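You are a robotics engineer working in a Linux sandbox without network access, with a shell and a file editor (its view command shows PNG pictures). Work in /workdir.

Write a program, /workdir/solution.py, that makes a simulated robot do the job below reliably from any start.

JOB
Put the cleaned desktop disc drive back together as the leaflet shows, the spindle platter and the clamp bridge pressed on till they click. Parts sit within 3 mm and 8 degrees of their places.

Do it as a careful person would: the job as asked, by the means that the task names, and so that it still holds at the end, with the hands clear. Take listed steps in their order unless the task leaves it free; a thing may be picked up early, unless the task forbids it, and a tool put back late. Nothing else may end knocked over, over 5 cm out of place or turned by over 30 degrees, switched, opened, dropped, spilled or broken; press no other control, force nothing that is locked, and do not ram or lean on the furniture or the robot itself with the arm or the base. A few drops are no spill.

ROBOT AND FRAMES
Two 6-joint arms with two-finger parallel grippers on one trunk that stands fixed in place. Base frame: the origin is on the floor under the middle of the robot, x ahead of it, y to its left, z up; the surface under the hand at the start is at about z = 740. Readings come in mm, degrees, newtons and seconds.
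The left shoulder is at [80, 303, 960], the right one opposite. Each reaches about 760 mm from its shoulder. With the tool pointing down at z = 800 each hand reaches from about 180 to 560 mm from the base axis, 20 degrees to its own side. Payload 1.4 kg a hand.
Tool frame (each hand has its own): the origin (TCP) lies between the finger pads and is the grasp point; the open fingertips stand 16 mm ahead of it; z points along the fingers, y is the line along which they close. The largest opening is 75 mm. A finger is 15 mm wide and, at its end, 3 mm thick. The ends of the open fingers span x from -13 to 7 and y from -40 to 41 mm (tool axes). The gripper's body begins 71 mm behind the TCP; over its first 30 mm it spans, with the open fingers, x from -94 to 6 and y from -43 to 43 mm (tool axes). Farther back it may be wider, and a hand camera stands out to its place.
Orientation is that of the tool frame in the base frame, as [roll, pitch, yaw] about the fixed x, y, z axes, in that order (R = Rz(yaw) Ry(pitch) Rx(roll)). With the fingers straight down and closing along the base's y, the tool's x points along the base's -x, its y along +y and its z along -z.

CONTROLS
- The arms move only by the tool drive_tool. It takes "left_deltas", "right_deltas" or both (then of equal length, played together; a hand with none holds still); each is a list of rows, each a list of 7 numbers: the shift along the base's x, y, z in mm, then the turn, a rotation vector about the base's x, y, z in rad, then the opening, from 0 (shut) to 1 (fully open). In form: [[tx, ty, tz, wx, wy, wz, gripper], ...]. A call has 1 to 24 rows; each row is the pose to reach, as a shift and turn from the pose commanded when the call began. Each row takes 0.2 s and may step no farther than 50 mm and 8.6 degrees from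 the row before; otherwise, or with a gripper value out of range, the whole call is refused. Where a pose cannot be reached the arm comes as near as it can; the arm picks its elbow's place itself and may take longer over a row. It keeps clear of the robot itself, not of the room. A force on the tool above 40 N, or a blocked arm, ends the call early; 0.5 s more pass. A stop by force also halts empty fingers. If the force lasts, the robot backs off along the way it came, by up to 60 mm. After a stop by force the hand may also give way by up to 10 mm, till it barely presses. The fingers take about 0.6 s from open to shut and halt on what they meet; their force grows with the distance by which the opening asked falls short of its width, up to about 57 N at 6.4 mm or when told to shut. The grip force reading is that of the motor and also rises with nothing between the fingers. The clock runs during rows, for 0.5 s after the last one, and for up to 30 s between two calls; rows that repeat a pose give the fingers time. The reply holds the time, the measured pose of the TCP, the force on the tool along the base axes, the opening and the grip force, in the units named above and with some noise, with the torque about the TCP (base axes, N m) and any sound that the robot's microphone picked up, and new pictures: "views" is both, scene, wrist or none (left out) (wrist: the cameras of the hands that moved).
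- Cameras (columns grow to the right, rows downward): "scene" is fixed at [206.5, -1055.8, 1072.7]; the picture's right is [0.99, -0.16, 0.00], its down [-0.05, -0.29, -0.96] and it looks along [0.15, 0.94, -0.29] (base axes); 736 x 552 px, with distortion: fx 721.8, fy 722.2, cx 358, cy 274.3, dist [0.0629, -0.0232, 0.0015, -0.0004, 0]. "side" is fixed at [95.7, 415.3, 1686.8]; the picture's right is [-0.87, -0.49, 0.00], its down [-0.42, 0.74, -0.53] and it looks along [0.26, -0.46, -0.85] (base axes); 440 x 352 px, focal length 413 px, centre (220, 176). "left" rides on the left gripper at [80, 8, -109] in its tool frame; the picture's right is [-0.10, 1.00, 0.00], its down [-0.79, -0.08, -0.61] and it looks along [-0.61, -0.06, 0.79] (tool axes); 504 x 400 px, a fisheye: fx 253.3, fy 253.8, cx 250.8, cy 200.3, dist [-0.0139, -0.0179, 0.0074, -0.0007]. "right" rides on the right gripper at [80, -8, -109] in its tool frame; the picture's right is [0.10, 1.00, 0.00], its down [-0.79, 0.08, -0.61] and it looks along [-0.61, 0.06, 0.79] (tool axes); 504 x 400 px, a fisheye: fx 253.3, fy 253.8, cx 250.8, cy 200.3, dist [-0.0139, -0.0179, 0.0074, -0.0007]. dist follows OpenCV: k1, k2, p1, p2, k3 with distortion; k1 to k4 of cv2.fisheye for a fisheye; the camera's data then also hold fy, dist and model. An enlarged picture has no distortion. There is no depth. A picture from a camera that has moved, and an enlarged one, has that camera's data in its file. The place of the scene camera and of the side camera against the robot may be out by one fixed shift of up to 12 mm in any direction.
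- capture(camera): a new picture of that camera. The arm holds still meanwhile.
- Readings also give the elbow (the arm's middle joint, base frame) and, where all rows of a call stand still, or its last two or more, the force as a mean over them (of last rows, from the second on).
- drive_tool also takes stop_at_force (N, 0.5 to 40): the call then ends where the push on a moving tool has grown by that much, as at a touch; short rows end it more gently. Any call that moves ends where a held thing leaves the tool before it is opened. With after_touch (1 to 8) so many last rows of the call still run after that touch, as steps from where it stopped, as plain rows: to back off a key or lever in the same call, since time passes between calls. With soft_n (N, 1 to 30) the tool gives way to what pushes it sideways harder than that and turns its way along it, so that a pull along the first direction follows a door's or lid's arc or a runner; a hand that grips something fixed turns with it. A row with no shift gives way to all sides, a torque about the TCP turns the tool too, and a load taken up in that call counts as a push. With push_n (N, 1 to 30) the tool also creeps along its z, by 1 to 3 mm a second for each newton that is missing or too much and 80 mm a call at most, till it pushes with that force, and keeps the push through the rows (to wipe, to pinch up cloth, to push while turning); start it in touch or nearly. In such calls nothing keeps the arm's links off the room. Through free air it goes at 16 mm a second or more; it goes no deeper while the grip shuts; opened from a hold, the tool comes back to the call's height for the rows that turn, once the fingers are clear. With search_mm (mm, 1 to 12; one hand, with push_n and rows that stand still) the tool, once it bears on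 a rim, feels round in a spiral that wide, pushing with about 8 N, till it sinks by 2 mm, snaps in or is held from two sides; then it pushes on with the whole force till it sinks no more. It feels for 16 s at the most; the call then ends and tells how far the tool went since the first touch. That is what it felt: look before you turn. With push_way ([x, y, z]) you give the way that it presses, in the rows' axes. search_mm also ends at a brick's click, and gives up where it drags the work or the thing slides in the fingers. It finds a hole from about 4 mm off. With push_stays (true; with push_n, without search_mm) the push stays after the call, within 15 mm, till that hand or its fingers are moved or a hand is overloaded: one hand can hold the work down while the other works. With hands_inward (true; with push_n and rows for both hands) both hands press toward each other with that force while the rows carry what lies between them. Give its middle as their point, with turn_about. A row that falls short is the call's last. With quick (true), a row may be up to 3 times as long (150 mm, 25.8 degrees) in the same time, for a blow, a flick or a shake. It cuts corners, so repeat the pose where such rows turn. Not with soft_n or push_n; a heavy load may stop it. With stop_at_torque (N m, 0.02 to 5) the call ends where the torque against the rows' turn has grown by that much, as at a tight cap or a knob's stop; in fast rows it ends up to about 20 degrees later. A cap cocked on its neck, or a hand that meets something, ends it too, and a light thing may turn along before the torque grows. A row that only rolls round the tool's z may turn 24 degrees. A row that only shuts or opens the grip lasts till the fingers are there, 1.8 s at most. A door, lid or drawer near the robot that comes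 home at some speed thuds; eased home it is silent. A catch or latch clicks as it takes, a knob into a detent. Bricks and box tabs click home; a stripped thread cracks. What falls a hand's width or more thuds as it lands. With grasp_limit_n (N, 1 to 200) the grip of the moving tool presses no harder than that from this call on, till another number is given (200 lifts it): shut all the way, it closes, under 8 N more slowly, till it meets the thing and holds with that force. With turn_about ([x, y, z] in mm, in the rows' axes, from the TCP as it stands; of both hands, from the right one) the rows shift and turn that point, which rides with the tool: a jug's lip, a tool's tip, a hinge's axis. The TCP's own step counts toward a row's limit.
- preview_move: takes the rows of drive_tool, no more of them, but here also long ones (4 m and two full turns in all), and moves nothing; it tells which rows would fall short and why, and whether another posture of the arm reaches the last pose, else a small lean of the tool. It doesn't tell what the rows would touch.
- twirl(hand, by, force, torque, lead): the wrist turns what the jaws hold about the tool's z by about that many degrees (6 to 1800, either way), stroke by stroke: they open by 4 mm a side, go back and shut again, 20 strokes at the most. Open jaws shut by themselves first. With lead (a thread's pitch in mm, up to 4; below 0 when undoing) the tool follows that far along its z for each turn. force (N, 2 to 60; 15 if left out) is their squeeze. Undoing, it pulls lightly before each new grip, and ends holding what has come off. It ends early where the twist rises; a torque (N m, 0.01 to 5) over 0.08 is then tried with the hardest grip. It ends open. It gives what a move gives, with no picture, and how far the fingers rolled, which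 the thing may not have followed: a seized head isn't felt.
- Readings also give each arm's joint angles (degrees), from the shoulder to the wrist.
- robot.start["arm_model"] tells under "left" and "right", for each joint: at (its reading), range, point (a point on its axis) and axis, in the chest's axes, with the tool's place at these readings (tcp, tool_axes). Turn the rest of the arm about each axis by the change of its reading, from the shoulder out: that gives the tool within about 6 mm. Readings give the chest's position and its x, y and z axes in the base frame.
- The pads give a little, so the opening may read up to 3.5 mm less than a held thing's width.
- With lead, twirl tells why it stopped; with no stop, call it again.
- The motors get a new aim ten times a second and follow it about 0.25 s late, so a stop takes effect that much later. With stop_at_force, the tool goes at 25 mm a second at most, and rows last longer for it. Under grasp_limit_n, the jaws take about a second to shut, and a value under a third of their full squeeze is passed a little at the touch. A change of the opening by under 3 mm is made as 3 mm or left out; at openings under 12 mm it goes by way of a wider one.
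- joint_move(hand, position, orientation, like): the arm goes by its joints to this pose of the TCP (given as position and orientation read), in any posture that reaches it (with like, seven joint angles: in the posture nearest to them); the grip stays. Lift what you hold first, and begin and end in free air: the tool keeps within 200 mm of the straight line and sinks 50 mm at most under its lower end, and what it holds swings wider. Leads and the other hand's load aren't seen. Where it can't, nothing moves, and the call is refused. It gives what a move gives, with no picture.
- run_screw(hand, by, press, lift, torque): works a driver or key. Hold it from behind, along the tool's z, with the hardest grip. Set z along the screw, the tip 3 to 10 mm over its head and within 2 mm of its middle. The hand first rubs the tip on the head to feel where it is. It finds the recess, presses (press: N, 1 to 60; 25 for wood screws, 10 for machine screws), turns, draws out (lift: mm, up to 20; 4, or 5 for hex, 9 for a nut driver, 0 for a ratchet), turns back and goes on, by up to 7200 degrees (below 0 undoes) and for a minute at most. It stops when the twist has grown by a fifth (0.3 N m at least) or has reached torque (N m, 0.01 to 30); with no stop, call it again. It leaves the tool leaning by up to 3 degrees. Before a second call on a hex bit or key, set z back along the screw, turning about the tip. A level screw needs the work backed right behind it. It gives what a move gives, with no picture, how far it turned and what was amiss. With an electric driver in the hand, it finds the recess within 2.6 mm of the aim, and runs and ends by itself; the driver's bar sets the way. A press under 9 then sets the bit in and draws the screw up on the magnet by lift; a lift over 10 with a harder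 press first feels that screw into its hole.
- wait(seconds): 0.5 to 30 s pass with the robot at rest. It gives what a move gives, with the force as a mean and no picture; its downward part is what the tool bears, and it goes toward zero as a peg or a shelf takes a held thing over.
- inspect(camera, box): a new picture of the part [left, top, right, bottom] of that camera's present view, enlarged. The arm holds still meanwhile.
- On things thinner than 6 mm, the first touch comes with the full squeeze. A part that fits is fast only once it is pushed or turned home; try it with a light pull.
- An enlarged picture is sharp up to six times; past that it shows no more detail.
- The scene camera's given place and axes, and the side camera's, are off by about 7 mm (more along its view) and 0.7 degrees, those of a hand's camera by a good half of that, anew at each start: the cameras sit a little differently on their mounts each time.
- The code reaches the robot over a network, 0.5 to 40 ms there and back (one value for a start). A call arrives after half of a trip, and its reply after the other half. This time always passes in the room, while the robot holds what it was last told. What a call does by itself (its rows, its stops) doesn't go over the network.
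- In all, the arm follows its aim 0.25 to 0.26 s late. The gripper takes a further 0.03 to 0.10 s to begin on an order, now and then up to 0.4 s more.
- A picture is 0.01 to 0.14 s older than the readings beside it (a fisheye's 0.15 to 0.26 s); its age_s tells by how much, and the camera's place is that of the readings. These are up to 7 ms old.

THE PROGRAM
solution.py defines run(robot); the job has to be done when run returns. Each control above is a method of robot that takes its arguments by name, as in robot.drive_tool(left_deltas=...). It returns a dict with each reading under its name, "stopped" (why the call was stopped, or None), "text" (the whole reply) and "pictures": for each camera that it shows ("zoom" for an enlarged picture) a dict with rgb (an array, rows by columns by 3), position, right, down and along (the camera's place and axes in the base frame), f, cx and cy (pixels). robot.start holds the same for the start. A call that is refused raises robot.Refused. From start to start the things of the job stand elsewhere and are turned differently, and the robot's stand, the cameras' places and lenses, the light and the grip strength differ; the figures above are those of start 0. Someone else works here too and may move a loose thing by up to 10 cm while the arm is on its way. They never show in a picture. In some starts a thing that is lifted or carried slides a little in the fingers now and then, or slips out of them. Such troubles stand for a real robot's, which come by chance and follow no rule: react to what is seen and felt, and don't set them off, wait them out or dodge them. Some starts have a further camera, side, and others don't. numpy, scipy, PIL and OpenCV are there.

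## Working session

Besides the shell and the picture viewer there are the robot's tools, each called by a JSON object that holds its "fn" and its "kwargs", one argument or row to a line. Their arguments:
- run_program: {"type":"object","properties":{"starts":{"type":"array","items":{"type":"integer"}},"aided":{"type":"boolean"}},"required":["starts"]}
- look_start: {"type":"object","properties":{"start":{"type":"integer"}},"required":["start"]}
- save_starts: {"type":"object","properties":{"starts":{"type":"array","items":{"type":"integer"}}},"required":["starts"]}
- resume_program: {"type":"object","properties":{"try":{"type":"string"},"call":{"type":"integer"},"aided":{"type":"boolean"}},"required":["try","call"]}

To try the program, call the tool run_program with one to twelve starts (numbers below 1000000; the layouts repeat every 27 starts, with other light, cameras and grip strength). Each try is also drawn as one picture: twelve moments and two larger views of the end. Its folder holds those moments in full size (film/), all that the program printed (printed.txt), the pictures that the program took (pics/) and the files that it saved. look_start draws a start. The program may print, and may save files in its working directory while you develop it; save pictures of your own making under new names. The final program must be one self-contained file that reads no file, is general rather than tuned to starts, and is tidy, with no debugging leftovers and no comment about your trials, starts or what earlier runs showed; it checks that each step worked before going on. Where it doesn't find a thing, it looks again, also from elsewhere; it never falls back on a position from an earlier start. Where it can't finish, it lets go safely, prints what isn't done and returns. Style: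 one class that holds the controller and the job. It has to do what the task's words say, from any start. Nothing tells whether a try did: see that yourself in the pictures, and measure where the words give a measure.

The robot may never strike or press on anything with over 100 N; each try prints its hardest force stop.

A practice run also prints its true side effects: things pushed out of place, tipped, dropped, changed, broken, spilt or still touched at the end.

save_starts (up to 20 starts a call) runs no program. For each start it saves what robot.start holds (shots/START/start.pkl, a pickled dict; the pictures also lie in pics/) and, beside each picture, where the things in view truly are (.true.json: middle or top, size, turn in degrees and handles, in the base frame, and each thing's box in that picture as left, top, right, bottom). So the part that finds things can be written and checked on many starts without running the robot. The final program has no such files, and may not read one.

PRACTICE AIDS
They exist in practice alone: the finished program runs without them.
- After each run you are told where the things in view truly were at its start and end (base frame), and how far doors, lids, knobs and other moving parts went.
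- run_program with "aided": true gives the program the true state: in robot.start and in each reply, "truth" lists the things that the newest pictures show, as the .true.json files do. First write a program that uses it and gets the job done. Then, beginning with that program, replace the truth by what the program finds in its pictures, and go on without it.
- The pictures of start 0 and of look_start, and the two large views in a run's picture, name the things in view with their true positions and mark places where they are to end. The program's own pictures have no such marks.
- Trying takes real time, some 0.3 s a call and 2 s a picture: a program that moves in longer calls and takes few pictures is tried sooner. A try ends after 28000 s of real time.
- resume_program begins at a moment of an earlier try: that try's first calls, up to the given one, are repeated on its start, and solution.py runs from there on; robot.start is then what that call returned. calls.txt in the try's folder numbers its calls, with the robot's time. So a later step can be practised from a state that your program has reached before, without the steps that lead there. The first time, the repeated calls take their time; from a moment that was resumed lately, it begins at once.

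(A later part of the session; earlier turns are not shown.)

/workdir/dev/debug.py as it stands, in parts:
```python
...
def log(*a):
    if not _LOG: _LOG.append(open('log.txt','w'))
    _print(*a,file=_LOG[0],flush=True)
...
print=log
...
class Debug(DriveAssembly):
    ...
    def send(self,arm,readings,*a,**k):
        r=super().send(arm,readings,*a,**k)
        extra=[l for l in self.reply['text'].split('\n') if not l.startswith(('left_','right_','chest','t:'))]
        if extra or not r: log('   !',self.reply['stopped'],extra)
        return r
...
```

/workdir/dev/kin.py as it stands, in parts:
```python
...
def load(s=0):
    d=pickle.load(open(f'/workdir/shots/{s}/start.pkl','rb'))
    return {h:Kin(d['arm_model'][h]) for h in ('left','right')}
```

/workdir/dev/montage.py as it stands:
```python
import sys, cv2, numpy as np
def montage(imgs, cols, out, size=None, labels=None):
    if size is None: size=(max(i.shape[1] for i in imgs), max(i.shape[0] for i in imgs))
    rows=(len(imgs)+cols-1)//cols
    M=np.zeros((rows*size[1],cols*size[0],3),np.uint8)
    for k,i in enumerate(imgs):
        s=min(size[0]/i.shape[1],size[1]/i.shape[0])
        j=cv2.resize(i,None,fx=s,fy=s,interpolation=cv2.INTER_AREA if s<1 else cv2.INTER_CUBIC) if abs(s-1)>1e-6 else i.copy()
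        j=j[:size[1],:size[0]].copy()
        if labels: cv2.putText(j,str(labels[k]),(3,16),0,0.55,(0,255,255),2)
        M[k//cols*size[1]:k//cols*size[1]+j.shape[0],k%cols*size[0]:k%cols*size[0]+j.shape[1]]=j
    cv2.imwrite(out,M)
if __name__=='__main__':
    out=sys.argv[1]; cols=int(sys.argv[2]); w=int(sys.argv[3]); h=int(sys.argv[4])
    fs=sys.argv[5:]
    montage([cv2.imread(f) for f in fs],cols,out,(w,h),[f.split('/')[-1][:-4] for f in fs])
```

```bash
cd /workdir; sed -i "s/('left_','right_','chest','t:')/('left_','right_','chest','t:','left joints allow','right joints allow')/" dev/debug.py; for s in 3 26; do grep -v "joints allow a turn about the tool's z of: \[[-0-9., ]*\]\"\]$" runs/018_start$s/log.txt > /tmp/l$s.txt; grep -E "press|click|sound|!" /tmp/l$s.txt | cut -c1-260; done; grep -A8 "== damper 0" /tmp/l3.txt | head -12;  grep -A8 "== damper 0" /tmp/l26.txt | head -24; grep -B12 -A2 "held thing left" /tmp/l26.txt | head -20 | cut -c1-150
```

```text
  press 8 [ 0.6  1.2 -0.7] [-1.1, -0.3, 3.1]
  press 16 [ 0.8  1.4 -2. ] [-1.9, -1.3, 6.9]
  press 24 [ 0.4  1.4 -3.3] [-3.0, -2.9, 12.1]
  press 32 [ 0.4  1.3 -4.1] [-5.0, -5.2, 11.5]
  press 40 [ 0.6  1.4 -5. ] [-5.6, -5.5, 14.8]
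  press 8 [-1.5  1.1  0.1] [-0.8, 2.0, 3.6]
  press 16 [-1.5  1.  -1.5] [-2.6, 1.3, 6.8]
  press 24 [-1.4  0.9 -2. ] [-2.1, 1.9, 8.9]
  press 32 [-1.2  0.8 -2.4] [-2.0, -0.6, 12.5]
   ! None ["left joints allow a turn about the tool's z of: [60.0, -180.0]", 'heard: snap']
  press 40 [-1.2  2.1 -4. ] [-0.1, -0.5, 14.4]
   ! stopped in row 4 (left hand): the force on the tool passed its limit at 40 N (the readings are from after the stop); the commanded pose is now the measured one ["left joints allow a turn about the tool's z of: [80.0, -150.0]", 'stops so far: 1, the hardes
   ! None ["left joints allow a turn about the tool's z of: [80.0, -150.0]", 'stops so far: 1, the hardest at 40 N']
   ! None ["left joints allow a turn about the tool's z of: [80.0, -150.0]", 'stops so far: 1, the hardest at 40 N']
   ! None ["left joints allow a turn about the tool's z of: [80.0, -150.0]", 'stops so far: 1, the hardest at 40 N']
   ! None ["left joints allow a turn about the tool's z of: [80.0, -160.0]", 'stops so far: 1, the hardest at 40 N']
   ! None ["left joints allow a turn about the tool's z of: [80.0, -160.0]", 'stops so far: 1, the hardest at 40 N']
   ! None ["left joints allow a turn about the tool's z of: [80.0, -160.0]", 'stops so far: 1, the hardest at 40 N']
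   ! None ["left joints allow a turn about the tool's z of: [80.0, -160.0]", 'stops so far: 1, the hardest at 40 N']
   ! None ["left joints allow a turn about the tool's z of: [80.0, -160.0]", 'stops so far: 1, the hardest at 40 N']
   ! None ["left joints allow a turn about the tool's z of: [80.0, -160.0]", 'stops so far: 1, the hardest at 40 N']
   ! None ["left joints allow a turn about the tool's z of: [80.0, -160.0]", 'stops so far: 1, the hardest at 40 N']
   ! None ["left joints allow a turn about the tool's z of: [80.0, -160.0]", 'stops so far: 1, the hardest at 40 N']
   ! None ["left joints allow a turn about the tool's z of: [70.0, -160.0]", 'stops so far: 1, the hardest at 40 N']
   ! None ["left joints allow a turn about the tool's z of: [70.0, -160.0]", 'stops so far: 1, the hardest at 40 N']
   ! None ["left joints allow a turn about the tool's z of: [70.0, -170.0]", 'stops so far: 1, the hardest at 40 N']
   ! None ["left joints allow a turn about the tool's z of: [70.0, -170.0]", 'stops so far: 1, the hardest at 40 N']
   ! None ["left joints allow a turn about the tool's z of: [70.0, -170.0]", 'stops so far: 1, the hardest at 40 N']
   ! None ["left joints allow a turn about the tool's z of: [70.0, -170.0]", 'stops so far: 1, the hardest at 40 N']
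   ! None ["left joints allow a turn about the tool's z of: [70.0, -170.0]", 'stops so far: 1, the hardest at 40 N']
   ! None ["left joints allow a turn about the tool's z of: [70.0, -170.0]", 'stops so far: 1, the hardest at 40 N']
   ! None ["left joints allow a turn about the tool's z of: [80.0, -160.0]", 'stops so far: 1, the hardest at 40 N']
   ! None ["left joints allow a turn about the tool's z of: [80.0, -160.0]", 'stops so far: 1, the hardest at 40 N']
   ! None ["left joints allow a turn about the tool's z of: [80.0, -160.0]", 'stops so far: 1, the hardest at 40 N']
   ! None ["left joints allow a turn about the tool's z of: [80.0, -160.0]", 'stops so far: 1, the hardest at 40 N']
   ! stopped in row 7 (left hand): the held thing left the tool; the commanded pose is now the measured one ["left joints allow a turn about the tool's z of: [80.0, -160.0]", 'stops so far: 1, the hardest at 40 N', 'stopped in row 7 (left hand): the held thing
   ! None ["left joints allow a turn about the tool's z of: [80.0, -160.0]", 'stops so far: 1, the hardest at 40 N']
   ! None ["left joints allow a turn about the tool's z of: [80.0, -160.0]", 'stops so far: 1, the hardest at 40 N']
   ! None ["left joints allow a turn about the tool's z of: [70.0, -170.0]", 'stops so far: 1, the hardest at 40 N']
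   ! None ["left joints allow a turn about the tool's z of: [70.0, -160.0]", 'stops so far: 1, the hardest at 40 N']
   ! None ["left joints allow a turn about the tool's z of: [70.0, -170.0]", 'stops so far: 1, the hardest at 40 N']
   ! None ["left joints allow a turn about the tool's z of: [70.0, -170.0]", 'stops so far: 1, the hardest at 40 N']
   ! None ["left joints allow a turn about the tool's z of: [70.0, -170.0]", 'stops so far: 1, the hardest at 40 N']
   ! None ["left joints allow a turn about the tool's z of: [70.0, -170.0]", 'stops so far: 1, the hardest at 40 N']
   ! None ["left joints allow a turn about the tool's z of: [70.0, -170.0]", 'stops so far: 1, the hardest at 40 N']
   ! None ["left joints allow a turn about the tool's z of: [70.0, -170.0]", 'stops so far: 1, the hardest at 40 N']
   ! None ["left joints allow a turn about the tool's z of: [50.0, -180.0]", 'stops so far: 1, the hardest at 40 N']
   ! None ["left joints allow a turn about the tool's z of: [50.0, -180.0]", 'stops so far: 1, the hardest at 40 N']
   ! None ["left joints allow a turn about the tool's z of: [50.0, -180.0]", 'stops so far: 1, the hardest at 40 N']
   ! None ["left joints allow a turn about the tool's z of: [50.0, -180.0]", 'stops so far: 1, the hardest at 40 N']
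   ! None ["left joints allow a turn about the tool's z of: [50.0, -180.0]", 'stops so far: 1, the hardest at 40 N']
   ! None ["left joints allow a turn about the tool's z of: [50.0, -180.0]", 'stops so far: 1, the hardest at 40 N']
   ! None ["left joints allow a turn about the tool's z of: [50.0, -180.0]", 'stops so far: 1, the hardest at 40 N']
   ! None ["left joints allow a turn about the tool's z of: [50.0, -180.0]", 'stops so far: 1, the hardest at 40 N']
   ! None ["left joints allow a turn about the tool's z of: [50.0, -180.0]", 'stops so far: 1, the hardest at 40 N']
   ! None ["left joints allow a turn about the tool's z of: [50.0, -180.0]", 'stops so far: 1, the hardest at 40 N']
   ! None ["left joints allow a turn about the tool's z of: [50.0, -180.0]", 'stops so far: 1, the hardest at 40 N']
   ! None ["left joints allow a turn about the tool's z of: [180.0, -60.0]", 'stops so far: 1, the hardest at 40 N']
   ! None ["left joints allow a turn about the tool's z of: [180.0, -60.0]", 'stops so far: 1, the hardest at 40 N']
   ! None ["left joints allow a turn about the tool's z of: [180.0, -60.0]", 'stops so far: 1, the hardest at 40 N']
   ! None ["left joints allow a turn about the tool's z of: [180.0, -60.0]", 'stops so far: 1, the hardest at 40 N']
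   ! None ["left joints allow a turn about the tool's z of: [180.0, -60.0]", 'stops so far: 1, the hardest at 40 N']
   ! None ["left joints allow a turn about the tool's z of: [180.0, -60.0]", 'stops so far: 1, the hardest at 40 N']
   ! None ["left joints allow a turn about the tool's z of: [180.0, -60.0]", 'stops so far: 1, the hardest at 40 N']
   ! None ["left joints allow a turn about the tool's z of: [180.0, -60.0]", 'stops so far: 1, the hardest at 40 N']
   ! None ["left joints allow a turn about the tool's z of: [170.0, -60.0]", 'stops so far: 1, the hardest at 40 N']
   ! None ["left joints allow a turn about the tool's z of: [170.0, -60.0]", 'stops so far: 1, the hardest at 40 N']
   ! None ["left joints allow a turn about the tool's z of: [170.0, -60.0]", 'stops so far: 1, the hardest at 40 N']
   ! None ["left joints allow a turn about the tool's z of: [170.0, -60.0]", 'stops so far: 1, the hardest at 40 N']
   ! None ["left joints allow a turn about the tool's z of: [170.0, -60.0]", 'stops so far: 1, the hardest at 40 N']
   ! None ["left joints allow a turn about the tool's z of: [170.0, -60.0]", 'stops so far: 1, the hardest at 40 N']
   ! None ["left joints allow a turn about the tool's z of: [170.0, -60.0]", 'stops so far: 1, the hardest at 40 N']
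   ! None ["left joints allow a turn about the tool's z of: [110.0, -130.0]", 'stops so far: 1, the hardest at 40 N']
   ! None ["right joints allow a turn about the tool's z of: [180.0, -50.0]", 'stops so far: 1, the hardest at 40 N']
   ! None ["right joints allow a turn about the tool's z of: [200.0, -30.0]", 'stops so far: 1, the hardest at 40 N']
   ! None ["right joints allow a turn about the tool's z of: [200.0, -30.0]", 'stops so far: 1, the hardest at 40 N']
   ! None ["right joints allow a turn about the tool's z of: [200.0, -30.0]", 'stops so far: 1, the hardest at 40 N']
   ! None ["right joints allow a turn about the tool's z of: [200.0, -30.0]", 'stops so far: 1, the hardest at 40 N']
   ! None ["right joints allow a turn about the tool's z of: [200.0, -30.0]", 'stops so far: 1, the hardest at 40 N']
   ! None ["right joints allow a turn about the tool's z of: [200.0, -30.0]", 'stops so far: 1, the hardest at 40 N']
   ! None ["right joints allow a turn about the tool's z of: [200.0, -30.0]", 'stops so far: 1, the hardest at 40 N']
   ! None ["right joints allow a turn about the tool's z of: [200.0, -30.0]", 'stops so far: 1, the hardest at 40 N']
   ! None ["right joints allow a turn about the tool's z of: [140.0, -110.0]", 'stops so far: 1, the hardest at 40 N']
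   ! None ["right joints allow a turn about the tool's z of: [130.0, -110.0]", 'stops so far: 1, the hardest at 40 N']
   ! None ["left joints allow a turn about the tool's z of: [110.0, -130.0]", 'stops so far: 1, the hardest at 40 N']
   ! None ["left joints allow a turn about the tool's z of: [110.0, -130.0]", 'stops so far: 1, the hardest at 40 N']
   ! None ["left joints allow a turn about the tool's z of: [110.0, -130.0]", 'stops so far: 1, the hardest at 40 N']
   ! None ["left joints allow a turn about the tool's z of: [110.0, -130.0]", 'stops so far: 1, the hardest at 40 N']
   ! None ["left joints allow a turn about the tool's z of: [110.0, -130.0]", 'stops so far: 1, the hardest at 40 N']
   ! None ["left joints allow a turn about the tool's z of: [110.0, -130.0]", 'stops so far: 1, the hardest at 40 N']
   ! None ["left joints allow a turn about the tool's z of: [110.0, -130.0]", 'stops so far: 1, the hardest at 40 N']
   ! None ["left joints allow a turn about the tool's z of: [110.0, -130.0]", 'stops so far: 1, the hardest at 40 N']
   ! None ["left joints allow a turn about the tool's z of: [110.0, -130.0]", 'stops so far: 1, the hardest at 40 N']
   ! None ["left joints allow a turn about the tool's z of: [110.0, -130.0]", 'stops so far: 1, the hardest at 40 N']
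   ! None ["left joints allow a turn about the tool's z of: [110.0, -130.0]", 'stops so far: 1, the hardest at 40 N']
   ! None ["left joints allow a turn about the tool's z of: [110.0, -130.0]", 'stops so far: 1, the hardest at 40 N']
   ! None ["left joints allow a turn about the tool's z of: [110.0, -130.0]", 'stops so far: 1, the hardest at 40 N']
   ! None ["left joints allow a turn about the tool's z of: [110.0, -130.0]", 'stops so far: 1, the hardest at 40 N']
   ! None ["left joints allow a turn about the tool's z of: [110.0, -130.0]", 'stops so far: 1, the hardest at 40 N']
   ! None ["left joints allow a turn about the tool's z of: [110.0, -130.0]", 'stops so far: 1, the hardest at 40 N']
   ! None ["left joints allow a turn about the tool's z of: [110.0, -130.0]", 'stops so far: 1, the hardest at 40 N']
   ! None ["left joints allow a turn about the tool's z of: [110.0, -130.0]", 'stops so far: 1, the hardest at 40 N']
   ! None ["left joints allow a turn about the tool's z of: [110.0, -130.0]", 'stops so far: 1, the hardest at 40 N']
   ! None ["left joints allow a turn about the tool's z of: [110.0, -130.0]", 'stops so far: 1, the hardest at 40 N']
   ! None ["left joints allow a turn about the tool's z of: [110.0, -130.0]", 'stops so far: 1, the hardest at 40 N']
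   ! None ["left joints allow a turn about the tool's z of: [110.0, -130.0]", 'stops so far: 1, the hardest at 40 N']
   ! None ["left joints allow a turn about the tool's z of: [110.0, -130.0]", 'stops so far: 1, the hardest at 40 N']
   ! None ["right joints allow a turn about the tool's z of: [120.0, -120.0]", 'stops so far: 1, the hardest at 40 N']
   ! None ["right joints allow a turn about the tool's z of: [120.0, -120.0]", 'stops so far: 1, the hardest at 40 N']
   ! None ["right joints allow a turn about the tool's z of: [120.0, -120.0]", 'stops so far: 1, the hardest at 40 N']
   ! None ["right joints allow a turn about the tool's z of: [120.0, -120.0]", 'stops so far: 1, the hardest at 40 N']
   ! None ["right joints allow a turn about the tool's z of: [120.0, -120.0]", 'stops so far: 1, the hardest at 40 N']
   ! None ["right joints allow a turn about the tool's z of: [120.0, -120.0]", 'stops so far: 1, the hardest at 40 N']
   ! None ["right joints allow a turn about the tool's z of: [120.0, -120.0]", 'stops so far: 1, the hardest at 40 N']
   ! None ["right joints allow a turn about the tool's z of: [110.0, -120.0]", 'stops so far: 1, the hardest at 40 N']
   ! None ["right joints allow a turn about the tool's z of: [110.0, -120.0]", 'stops so far: 1, the hardest at 40 N']
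   ! None ["right joints allow a turn about the tool's z of: [110.0, -120.0]", 'stops so far: 1, the hardest at 40 N']
   ! None ["right joints allow a turn about the tool's z of: [110.0, -120.0]", 'stops so far: 1, the hardest at 40 N']
   ! None ["right joints allow a turn about the tool's z of: [110.0, -120.0]", 'stops so far: 1, the hardest at 40 N']
   ! None ["right joints allow a turn about the tool's z of: [110.0, -120.0]", 'stops so far: 1, the hardest at 40 N']
   ! None ["right joints allow a turn about the tool's z of: [110.0, -120.0]", 'stops so far: 1, the hardest at 40 N']
   ! None ["right joints allow a turn about the tool's z of: [110.0, -120.0]", 'stops so far: 1, the hardest at 40 N']
   ! None ["right joints allow a turn about the tool's z of: [130.0, -120.0]", 'stops so far: 1, the hardest at 40 N']
   ! None ["right joints allow a turn about the tool's z of: [130.0, -120.0]", 'stops so far: 1, the hardest at 40 N']
   ! None ["right joints allow a turn about the tool's z of: [130.0, -120.0]", 'stops so far: 1, the hardest at 40 N']
   ! None ["right joints allow a turn about the tool's z of: [130.0, -120.0]", 'stops so far: 1, the hardest at 40 N']
   ! None ["right joints allow a turn about the tool's z of: [130.0, -120.0]", 'stops so far: 1, the hardest at 40 N']
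   ! None ["right joints allow a turn about the tool's z of: [120.0, -120.0]", 'stops so far: 1, the hardest at 40 N']
   ! None ["right joints allow a turn about the tool's z of: [90.0, -140.0]", 'stops so far: 1, the hardest at 40 N']
   ! None ["right joints allow a turn about the tool's z of: [90.0, -140.0]", 'stops so far: 1, the hardest at 40 N']
   ! None ["right joints allow a turn about the tool's z of: [90.0, -140.0]", 'stops so far: 1, the hardest at 40 N']
   ! None ["right joints allow a turn about the tool's z of: [90.0, -140.0]", 'stops so far: 1, the hardest at 40 N']
< truncated lines 133-178 >
...o far: 1, the hardest at 40 N']
   ! None ["right joints allow a turn about the tool's z of: [110.0, -120.0]", 'stops so far: 1, the hardest at 40 N']
   ! None ["right joints allow a turn about the tool's z of: [110.0, -120.0]", 'stops so far: 1, the hardest at 40 N']
   ! None ["right joints allow a turn about the tool's z of: [110.0, -120.0]", 'stops so far: 1, the hardest at 40 N']
   ! None ["right joints allow a turn about the tool's z of: [110.0, -120.0]", 'stops so far: 1, the hardest at 40 N']
  press 8 [ 2.1  1.  -2. ] [-0.3, 0.2, 1.6]
   ! None ["right joints allow a turn about the tool's z of: [110.0, -120.0]", 'stops so far: 1, the hardest at 40 N']
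  press 16 [ 2.6  1.3 -3.2] [0.3, -1.0, 3.9]
   ! None ["right joints allow a turn about the tool's z of: [110.0, -120.0]", 'stops so far: 1, the hardest at 40 N']
  press 24 [ 2.8  1.5 -3.7] [-0.1, -1.1, 7.1]
   ! None ["right joints allow a turn about the tool's z of: [110.0, -120.0]", 'stops so far: 1, the hardest at 40 N']
  press 32 [ 2.8  1.5 -4.3] [-1.4, -1.1, 10.7]
   ! None ["right joints allow a turn about the tool's z of: [110.0, -120.0]", 'stops so far: 1, the hardest at 40 N']
  press 40 [ 3.   1.7 -4.8] [-2.0, -0.6, 12.8]
   ! None ["right joints allow a turn about the tool's z of: [110.0, -120.0]", 'stops so far: 1, the hardest at 40 N']
   ! None ["right joints allow a turn about the tool's z of: [110.0, -120.0]", 'stops so far: 1, the hardest at 40 N']
   ! None ["right joints allow a turn about the tool's z of: [110.0, -120.0]", 'stops so far: 1, the hardest at 40 N']
   ! None ["right joints allow a turn about the tool's z of: [130.0, -110.0]", 'stops so far: 1, the hardest at 40 N']
   ! None ["right joints allow a turn about the tool's z of: [130.0, -110.0]", 'stops so far: 1, the hardest at 40 N']
   ! None ["right joints allow a turn about the tool's z of: [130.0, -110.0]", 'stops so far: 1, the hardest at 40 N']
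   ! None ["right joints allow a turn about the tool's z of: [130.0, -110.0]", 'stops so far: 1, the hardest at 40 N']
   ! None ["right joints allow a turn about the tool's z of: [130.0, -110.0]", 'stops so far: 1, the hardest at 40 N']
   ! None ["right joints allow a turn about the tool's z of: [130.0, -110.0]", 'stops so far: 1, the hardest at 40 N']
   ! None ["right joints allow a turn about the tool's z of: [90.0, -150.0]", 'stops so far: 1, the hardest at 40 N']
   ! None ["right joints allow a turn about the tool's z of: [90.0, -150.0]", 'stops so far: 1, the hardest at 40 N']
   ! None ["right joints allow a turn about the tool's z of: [90.0, -150.0]", 'stops so far: 1, the hardest at 40 N']
   ! None ["right joints allow a turn about the tool's z of: [90.0, -150.0]", 'stops so far: 1, the hardest at 40 N']
   ! None ["right joints allow a turn about the tool's z of: [90.0, -150.0]", 'stops so far: 1, the hardest at 40 N']
   ! None ["right joints allow a turn about the tool's z of: [90.0, -150.0]", 'stops so far: 1, the hardest at 40 N']
   ! None ["right joints allow a turn about the tool's z of: [90.0, -150.0]", 'stops so far: 1, the hardest at 40 N']
   ! None ["right joints allow a turn about the tool's z of: [90.0, -150.0]", 'stops so far: 1, the hardest at 40 N']
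   ! None ["right joints allow a turn about the tool's z of: [130.0, -110.0]", 'stops so far: 1, the hardest at 40 N']
   ! None ["left joints allow a turn about the tool's z of: [240.0, 0.0]", 'stops so far: 1, the hardest at 40 N']
   ! None ["left joints allow a turn about the tool's z of: [240.0, 0.0]", 'stops so far: 1, the hardest at 40 N']
   ! None ["left joints allow a turn about the tool's z of: [240.0, 0.0]", 'stops so far: 1, the hardest at 40 N']
   ! None ["left joints allow a turn about the tool's z of: [240.0, 0.0]", 'stops so far: 1, the hardest at 40 N']
   ! None ["left joints allow a turn about the tool's z of: [240.0, 0.0]", 'stops so far: 1, the hardest at 40 N']
   ! None ["left joints allow a turn about the tool's z of: [240.0, 0.0]", 'stops so far: 1, the hardest at 40 N']
   ! None ["left joints allow a turn about the tool's z of: [240.0, 0.0]", 'stops so far: 1, the hardest at 40 N']
   ! None ["left joints allow a turn about the tool's z of: [100.0, -130.0]", 'stops so far: 1, the hardest at 40 N']
   ! None ["left joints allow a turn about the tool's z of: [60.0, -170.0]", 'stops so far: 1, the hardest at 40 N']
   ! None ["left joints allow a turn about the tool's z of: [60.0, -170.0]", 'stops so far: 1, the hardest at 40 N']
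   ! None ["left joints allow a turn about the tool's z of: [60.0, -170.0]", 'stops so far: 1, the hardest at 40 N']
   ! None ["left joints allow a turn about the tool's z of: [60.0, -170.0]", 'stops so far: 1, the hardest at 40 N']
   ! None ["left joints allow a turn about the tool's z of: [60.0, -170.0]", 'stops so far: 1, the hardest at 40 N']
   ! None ["left joints allow a turn about the tool's z of: [60.0, -170.0]", 'stops so far: 1, the hardest at 40 N']
   ! None ["left joints allow a turn about the tool's z of: [60.0, -170.0]", 'stops so far: 1, the hardest at 40 N']
   ! None ["left joints allow a turn about the tool's z of: [60.0, -170.0]", 'stops so far: 1, the hardest at 40 N']
   ! None ["left joints allow a turn about the tool's z of: [60.0, -170.0]", 'stops so far: 1, the hardest at 40 N']
   ! None ["left joints allow a turn about the tool's z of: [90.0, -140.0]", 'stops so far: 1, the hardest at 40 N']
   ! None ["left joints allow a turn about the tool's z of: [90.0, -150.0]", 'stops so far: 1, the hardest at 40 N']
   ! None ["left joints allow a turn about the tool's z of: [90.0, -150.0]", 'stops so far: 1, the hardest at 40 N']
   ! None ["left joints allow a turn about the tool's z of: [90.0, -150.0]", 'stops so far: 1, the hardest at 40 N']
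   ! None ["left joints allow a turn about the tool's z of: [90.0, -150.0]", 'stops so far: 1, the hardest at 40 N']
   ! None ["left joints allow a turn about the tool's z of: [90.0, -150.0]", 'stops so far: 1, the hardest at 40 N']
   ! None ["left joints allow a turn about the tool's z of: [70.0, -170.0]", 'stops so far: 1, the hardest at 40 N']
   ! None ["left joints allow a turn about the tool's z of: [70.0, -170.0]", 'stops so far: 1, the hardest at 40 N']
   ! None ["left joints allow a turn about the tool's z of: [70.0, -170.0]", 'stops so far: 1, the hardest at 40 N']
   ! None ["left joints allow a turn about the tool's z of: [70.0, -170.0]", 'stops so far: 1, the hardest at 40 N']
   ! None ["left joints allow a turn about the tool's z of: [70.0, -170.0]", 'stops so far: 1, the hardest at 40 N']
   ! None ["left joints allow a turn about the tool's z of: [70.0, -170.0]", 'stops so far: 1, the hardest at 40 N']
   ! None ["left joints allow a turn about the tool's z of: [70.0, -170.0]", 'stops so far: 1, the hardest at 40 N']
   ! None ["left joints allow a turn about the tool's z of: [70.0, -170.0]", 'stops so far: 1, the hardest at 40 N']
   ! None ["left joints allow a turn about the tool's z of: [70.0, -170.0]", 'stops so far: 1, the hardest at 40 N']
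   ! None ["left joints allow a turn about the tool's z of: [70.0, -170.0]", 'stops so far: 1, the hardest at 40 N']
   ! None ["left joints allow a turn about the tool's z of: [70.0, -170.0]", 'stops so far: 1, the hardest at 40 N']
   ! None ["left joints allow a turn about the tool's z of: [70.0, -170.0]", 'stops so far: 1, the hardest at 40 N']
  press 8 [-0.1  0.   0.5] [1.3, -1.1, 3.9]
   ! None ["left joints allow a turn about the tool's z of: [70.0, -170.0]", 'stops so far: 1, the hardest at 40 N']
  press 16 [-0.  -0.1  0.1] [-1.0, -0.2, 7.1]
   ! None ["left joints allow a turn about the tool's z of: [70.0, -170.0]", 'stops so far: 1, the hardest at 40 N']
  press 24 [-0.1 -0.2 -0.4] [0.6, -1.0, 9.3]
   ! None ["left joints allow a turn about the tool's z of: [70.0, -170.0]", 'stops so far: 1, the hardest at 40 N']
  press 32 [ 0.  -0.3 -0.9] [-0.4, -0.1, 13.4]
   ! None ["left joints allow a turn about the tool's z of: [70.0, -170.0]", 'stops so far: 1, the hardest at 40 N']
  press 40 [ 0.  -0.4 -1.9] [0.0, -0.4, 15.0]
   ! None ["left joints allow a turn about the tool's z of: [70.0, -170.0]", 'stops so far: 1, the hardest at 40 N']
   ! None ["left joints allow a turn about the tool's z of: [70.0, -170.0]", 'stops so far: 1, the hardest at 40 N']
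   ! None ["left joints allow a turn about the tool's z of: [70.0, -170.0]", 'stops so far: 1, the hardest at 40 N']
   ! None ["left joints allow a turn about the tool's z of: [50.0, -120.0]", 'stops so far: 1, the hardest at 40 N']
   ! None ["left joints allow a turn about the tool's z of: [40.0, -10.0]", 'stops so far: 1, the hardest at 40 N']
   ! None ["left joints allow a turn about the tool's z of: [50.0, -120.0]", 'stops so far: 1, the hardest at 40 N']
   ! None ["left joints allow a turn about the tool's z of: [50.0, -10.0]", 'stops so far: 1, the hardest at 40 N']
   ! None ["left joints allow a turn about the tool's z of: [50.0, -10.0]", 'stops so far: 1, the hardest at 40 N']
   ! None ["left joints allow a turn about the tool's z of: [50.0, -120.0]", 'stops so far: 1, the hardest at 40 N']
   ! None ["left joints allow a turn about the tool's z of: [150.0, -90.0]", 'stops so far: 1, the hardest at 40 N']
   ! None ["left joints allow a turn about the tool's z of: [150.0, -90.0]", 'stops so far: 1, the hardest at 40 N']
   ! None ["left joints allow a turn about the tool's z of: [150.0, -90.0]", 'stops so far: 1, the hardest at 40 N']
   ! None ["left joints allow a turn about the tool's z of: [150.0, -90.0]", 'stops so far: 1, the hardest at 40 N']
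   ! None ["left joints allow a turn about the tool's z of: [150.0, -90.0]", 'stops so far: 1, the hardest at 40 N']
   ! None ["left joints allow a turn about the tool's z of: [150.0, -90.0]", 'stops so far: 1, the hardest at 40 N']
   ! None ["left joints allow a turn about the tool's z of: [150.0, -90.0]", 'stops so far: 1, the hardest at 40 N']
   ! None ["left joints allow a turn about the tool's z of: [110.0, -130.0]", 'stops so far: 1, the hardest at 40 N']
== damper 0 left tilt 28 w 13 cost 1.3 t=32 real 45
   f021 l damper m=1.00 n=17 s=1.3 [ 2.8 -6.9  1.7] [-0.1 -0.6 -0.3]
   f022 l damper none
SETBACK the damper is not where it was
refound {'name': 'rubber damper', 'centre': [579.0, 74.0, 744.0], 'size': [13.0, 12.0, 9.0], 'yaw': -55.0, 'tilt': 0, 'foot_top_z': [740.0, 749.0]}
== damper 0 left tilt 28 w 13 cost 1.3 t=45 real 57
   f023 l damper m=1.00 n=48 s=1.8 [ 1.2 -2.6  0.7] [-0.7 -1.7  0.2]
   f024 l damper none
SETBACK the damper is not where it was
refound {'name': 'rubber damper', 'centre': [579.0, 74.0, 744.0], 'size': [13.0, 12.0, 9.0], 'yaw': -55.0, 'tilt': 0, 'foot_top_z': [740.0, 749.0]}
== damper 0 left tilt 28 w 13 cost 1.3 t=49 real 62
   f025 l damper m=1.00 n=53 s=1.3 [ 1.  -1.6 -0.1] [-0.5 -1.1  0.1]
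== damper 0 left tilt -10 w 13 cost 0.7 t=44 real 59
   f024 l damper m=0.96 n=179 s=1.1 [ 2.9 -1.  -1.7] [ 0.6  0.1 -0.1]
   f025 l damper m=0.93 n=203 s=0.7 [ 0.4 -0.4  0.3] [ 0.2  0.3 -0. ]
   ! stopped in row 4 (left hand): the force on the tool passed its limit at 40 N (the readings are from after the stop); the commanded pose is now the measured one ["left joints allow a turn about the tool's z of: [80.0, -150.0]", 'stops so far: 1, the hardest at 40 N', 'stopped in row 4 (left hand): the force on the tool passed its limit at 40 N (the readings are from after the stop); the commanded pose is now the measured one']
   ! None ["left joints allow a turn about the tool's z of: [80.0, -150.0]", 'stops so far: 1, the hardest at 40 N']
   f026 l damper m=0.45 n=111 s=6.7 [ 2.6 -1.  -3.5] [-6.6 -2.  -2.7] REJECT
SETBACK the damper is not in the hand
   ! None ["left joints allow a turn about the tool's z of: [80.0, -150.0]", 'stops so far: 1, the hardest at 40 N']
   ! None ["left joints allow a turn about the tool's z of: [80.0, -150.0]", 'stops so far: 1, the hardest at 40 N']
--
== damper 0 left tilt -10 w 13 cost 0.7 t=70 real 82
   ! None ["left joints allow a turn about the tool's z of: [80.0, -160.0]", 'stops so far: 1, the hardest at 40 N']
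   f027 l damper m=0.96 n=180 s=0.4 [-0.6  1.1  0.2] [ 0.2  0.2 -0. ]
   ! None ["left joints allow a turn about the tool's z of: [80.0, -160.0]", 'stops so far: 1, the hardest at 40 N']
   f028 l damper m=0.95 n=200 s=0.7 [ 0.3 -0.5  0. ] [0.  0.1 0. ]
   ! None ["left joints allow a turn about the tool's z of: [80.0, -160.0]", 'stops so far: 1, the hardest at 40 N']
   ! None ["left joints allow a turn about the tool's z of: [80.0, -160.0]", 'stops so far: 1, the hardest at 40 N']
   ! None ["left joints allow a turn about the tool's z of: [80.0, -160.0]", 'stops so far: 1, the hardest at 40 N']
   ! None ["left joints allow a turn about the tool's z of: [80.0, -160.0]", 'stops so far: 1, the hardest at 40 N']
--
== damper 0 left tilt -10 w 13 cost 0.7 t=83 real 96
   ! None ["left joints allow a turn about the tool's z of: [70.0, -160.0]", 'stops so far: 1, the hardest at 40 N']
   f030 l damper m=0.97 n=179 s=0.3 [-0.3 -0.6  0.3] [ 0.   0.2 -0. ]
   ! None ["left joints allow a turn about the tool's z of: [70.0, -160.0]", 'stops so far: 1, the hardest at 40 N']
   f032 l damper m=0.53 n=100 s=3.3 [-0.9 -0.8  1. ] [ 5.1  0.9 -0.3] REJECT
SETBACK the damper is not in the hand
   ! None ["left joints allow a turn about the tool's z of: [70.0, -170.0]", 'stops so far: 1, the hardest at 40 N']
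   ! None ["left joints allow a turn about the tool's z of: [70.0, -170.0]", 'stops so far: 1, the hardest at 40 N']
refound {'name': 'rubber damper', 'centre': [348.0, 23.0, 744.0], 'size': [13.0, 12.0, 9.0], 'yaw': 90.0, 'tilt': 0, 'foot_top_z': [740.0, 749.0]}
== damper 1 left tilt -10 w 13 cost 0.3 t=96 real 109
   ! None ["left joints allow a turn about the tool's z of: [80.0, -160.0]", 'stops so far: 1, the hardest at 40 N']
   f033 l damper m=0.96 n=176 s=0.3 [-0.  -0.8  0.1] [ 0.1  0.2 -0. ]
   ! None ["left joints allow a turn about the tool's z of: [80.0, -160.0]", 'stops so far: 1, the hardest at 40 N']
   f034 l damper m=0.93 n=200 s=1.0 [-0.8  0.5  0. ] [-0.  0. -0.]
   ! None ["left joints allow a turn about the tool's z of: [80.0, -160.0]", 'stops so far: 1, the hardest at 40 N']
   ! None ["left joints allow a turn about the tool's z of: [80.0, -160.0]", 'stops so far: 1, the hardest at 40 N']
   ! stopped in row 7 (left hand): the held thing left the tool; the commanded pose is now the measured one ["left joints allow a turn about the tool'
SETBACK the left arm was stopped (stopped in row 7 (left hand): the held thing left the tool; the commanded pose is now the measured one)
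   ! None ["left joints allow a turn about the tool's z of: [80.0, -160.0]", 'stops so far: 1, the hardest at 40 N']
   ! None ["left joints allow a turn about the tool's z of: [80.0, -160.0]", 'stops so far: 1, the hardest at 40 N']
```

```bash
cd /workdir; python3 dev/montage.py view/a.png 4 400 400 runs/018_start21/f02[5-7]_*.jpg runs/018_start21/f030_*.jpg $(ls runs/018_start3/f*_damper.jpg | head -1) $(ls runs/018_start26/f*_damper.jpg | head -3)
```

```text
(no output)
```

```bash
cd /workdir; sed -i "s/'left joints allow','right joints allow'/'left joints allow','right joints allow','stops so far','stopped in'/" dev/debug.py
```

```text
(no output)
```

View /workdir/view/a.png

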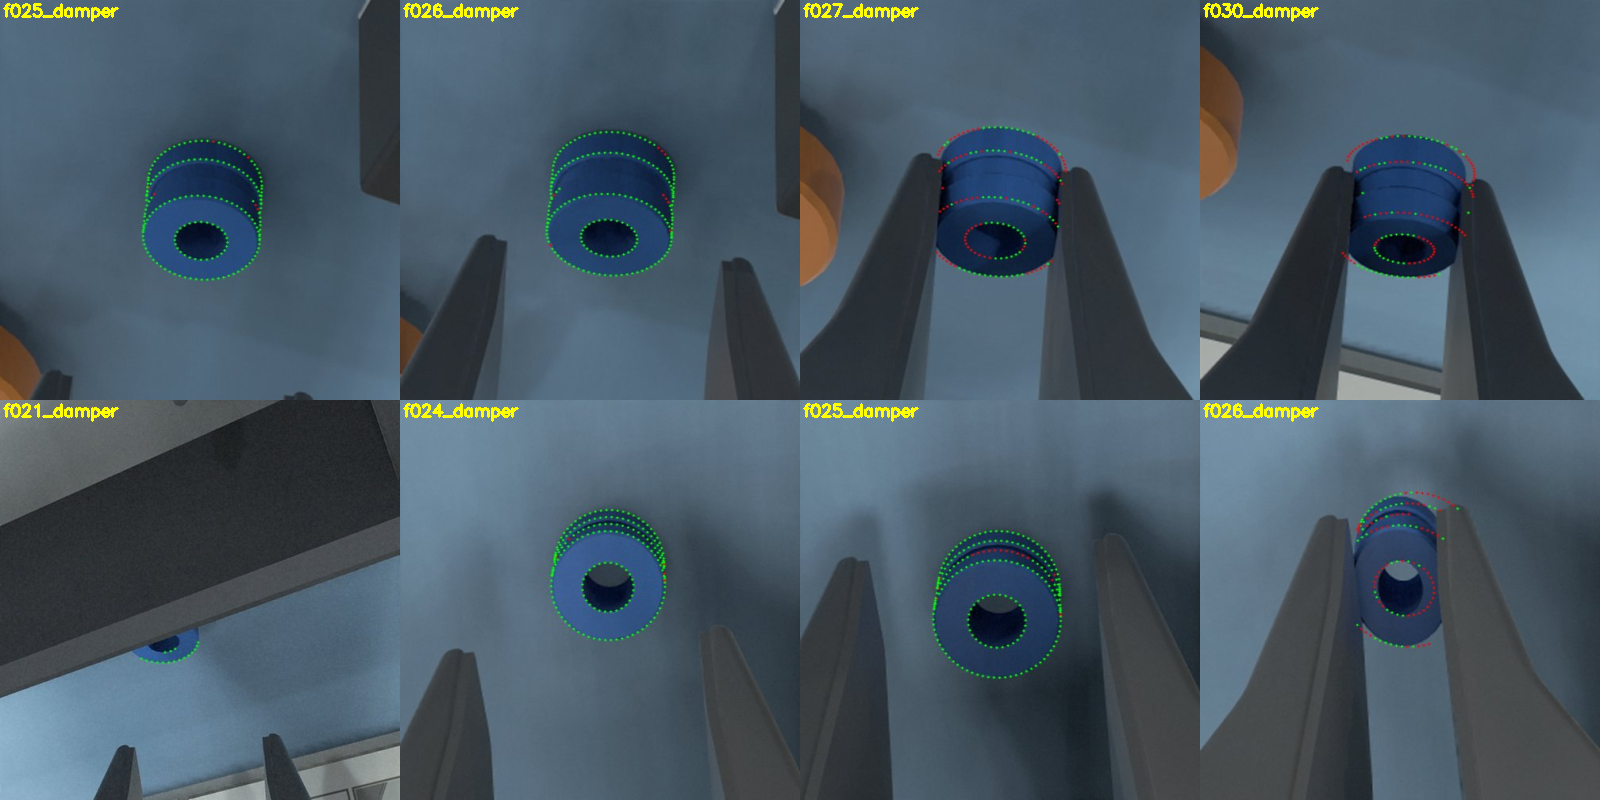

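```bash
cd /workdir; python3 - <<'EOF'
import pickle
for s in (21,26):
    L=pickle.load(open(f'runs/018_start{s}/fits.pkl','rb'))
    print(s,[(l['n'],round(l['width'],1),round(l['match'],2)) for l in L if l['name']=='damper' and l['held']][:16])
EOF
sed -n 45,62p runs/018_start26/calls.txt | cut -c1-200; grep -v "joints allow" runs/018_start3/log.txt | sed -n '/== loader/,/seated loader/p' | cut -c1-120
```

```text
21 [(27, 11.6, np.float64(0.46)), (30, 10.5, np.float64(0.43)), (33, 8.3, np.float64(0.27)), (36, 8.3, np.float64(0.37)), (39, 10.5, np.float64(0.4)), (42, 11.1, np.float64(0.6)), (43, 11.2, np.float64(0.45)), (45, 11.2, np.float64(0.34)), (47, 12.1, np.float64(0.79)), (53, 11.7, np.float64(0.38)), (56, 10.9, np.float64(0.4)), (59, 8.7, np.float64(0.33)), (62, 12.1, np.float64(0.54)), (65, 11.1, np.float64(0.53)), (68, 11.1, np.float64(0.42))]
26 [(26, 8.6, np.float64(0.45)), (29, 7.8, np.float64(0.51)), (32, 8.4, np.float64(0.53)), (37, 8.1, np.float64(0.54)), (40, 11.1, np.float64(0.54)), (43, 11.1, np.float64(0.39)), (46, 11.1, np.float64(0.26)), (49, 8.4, np.float64(0.48)), (52, 8.6, np.float64(0.39)), (55, 7.8, np.float64(0.36)), (58, 8.4, np.float64(0.26))]
45 50.1 s drive_tool
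46 51.4 s drive_tool
47 56.8 s drive_tool
48 57.5 s drive_tool
49 57.6 s inspect
50 59.2 s drive_tool
51 59.2 s inspect
52 60.2 s drive_tool
53 61.1 s drive_tool
54 62.3 s drive_tool
55 64.5 s drive_tool
56 66.5 s drive_tool
57 66.5 s inspect
58 67.9 s drive_tool
59 69.9 s drive_tool
60 69.9 s capture
61 71.8 s drive_tool
62 71.8 s inspect
== loader 0 left tilt 10 w 38.2 cost 0.5 t=281 real 319
   f112 l loader m=0.80 n=211 s=1.0 [-1.1 -1.8  0.2] [-0.3  0.1 -0.4]
   f113 l loader m=0.80 n=222 s=0.5 [-0.3  0.   0.2] [-0.1  0.  -0. ]
   f114 l loader m=0.80 n=226 s=0.4 [ 0.7  0.  -0.1] [-0.1 -0.1 -0. ]
  pick 37.2 59.9 [ 0.  -0.1 -0.1] [0.2 0.  0.1]
   f115 l loader m=0.92 n=222 s=0.4 [-0.1  0.   0. ] [-0. -0. -0.]
   f116 l chassis m=0.92 n=41 s=3.8 [-0.2 -2.8 -0.5] [0.6 1.8 0.8]
   f117 l loader m=0.87 n=218 s=0.2 [-0. -0. -0.] [ 0. -0. -0.]
   f118 l chassis m=0.90 n=49 s=3.7 [1.3 0.3 2. ] [-0.6 -1.2 -0.2]
  entry [-0.1  0.7 14. ] 10.5
  plunge [ 0.6 -0.4  7.5] [0.6, -0.8, 1.3]
   f119 l loader m=0.86 n=218 s=0.3 [-0. -0.  0.] [-0. -0. -0.]
   f120 l chassis m=0.93 n=33 s=3.8 [-0.7 -0.5  0.5] [-1.  -0.9 -1.2]
  seen   [ 0.6 -0.9  7.5] [0.8 0.6 7.5] [0.5 0.2 0.6]
  down [ 0.1 -1.8  5.3] [1.2, 0.0, 2.8]
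   f121 l chassis m=0.83 n=122 s=1.4 [ 1.   0.6 -0.2] [ 0.3 -0.5  0.3]
   f122 l loader m=0.86 n=202 s=2.4 [-1.1 -1.6 -4.8] [ 0.1  0.2 -0.2]
  seated loader [ 0.7 -1.2  0.8] [ 0.4 -0.3  0. ] t=315
```

```bash
cd /workdir; python3 dev/montage.py view/a.png 4 480 480 $(ls runs/018_start3/f11[35]_*.jpg runs/018_start3/f12[012]_*.jpg) $(ls runs/018_start21/f*_loader.jpg | tail -2) $(ls runs/018_start21/f*_chassis.jpg | tail -5 | head -1)
```

```text
(no output)
```

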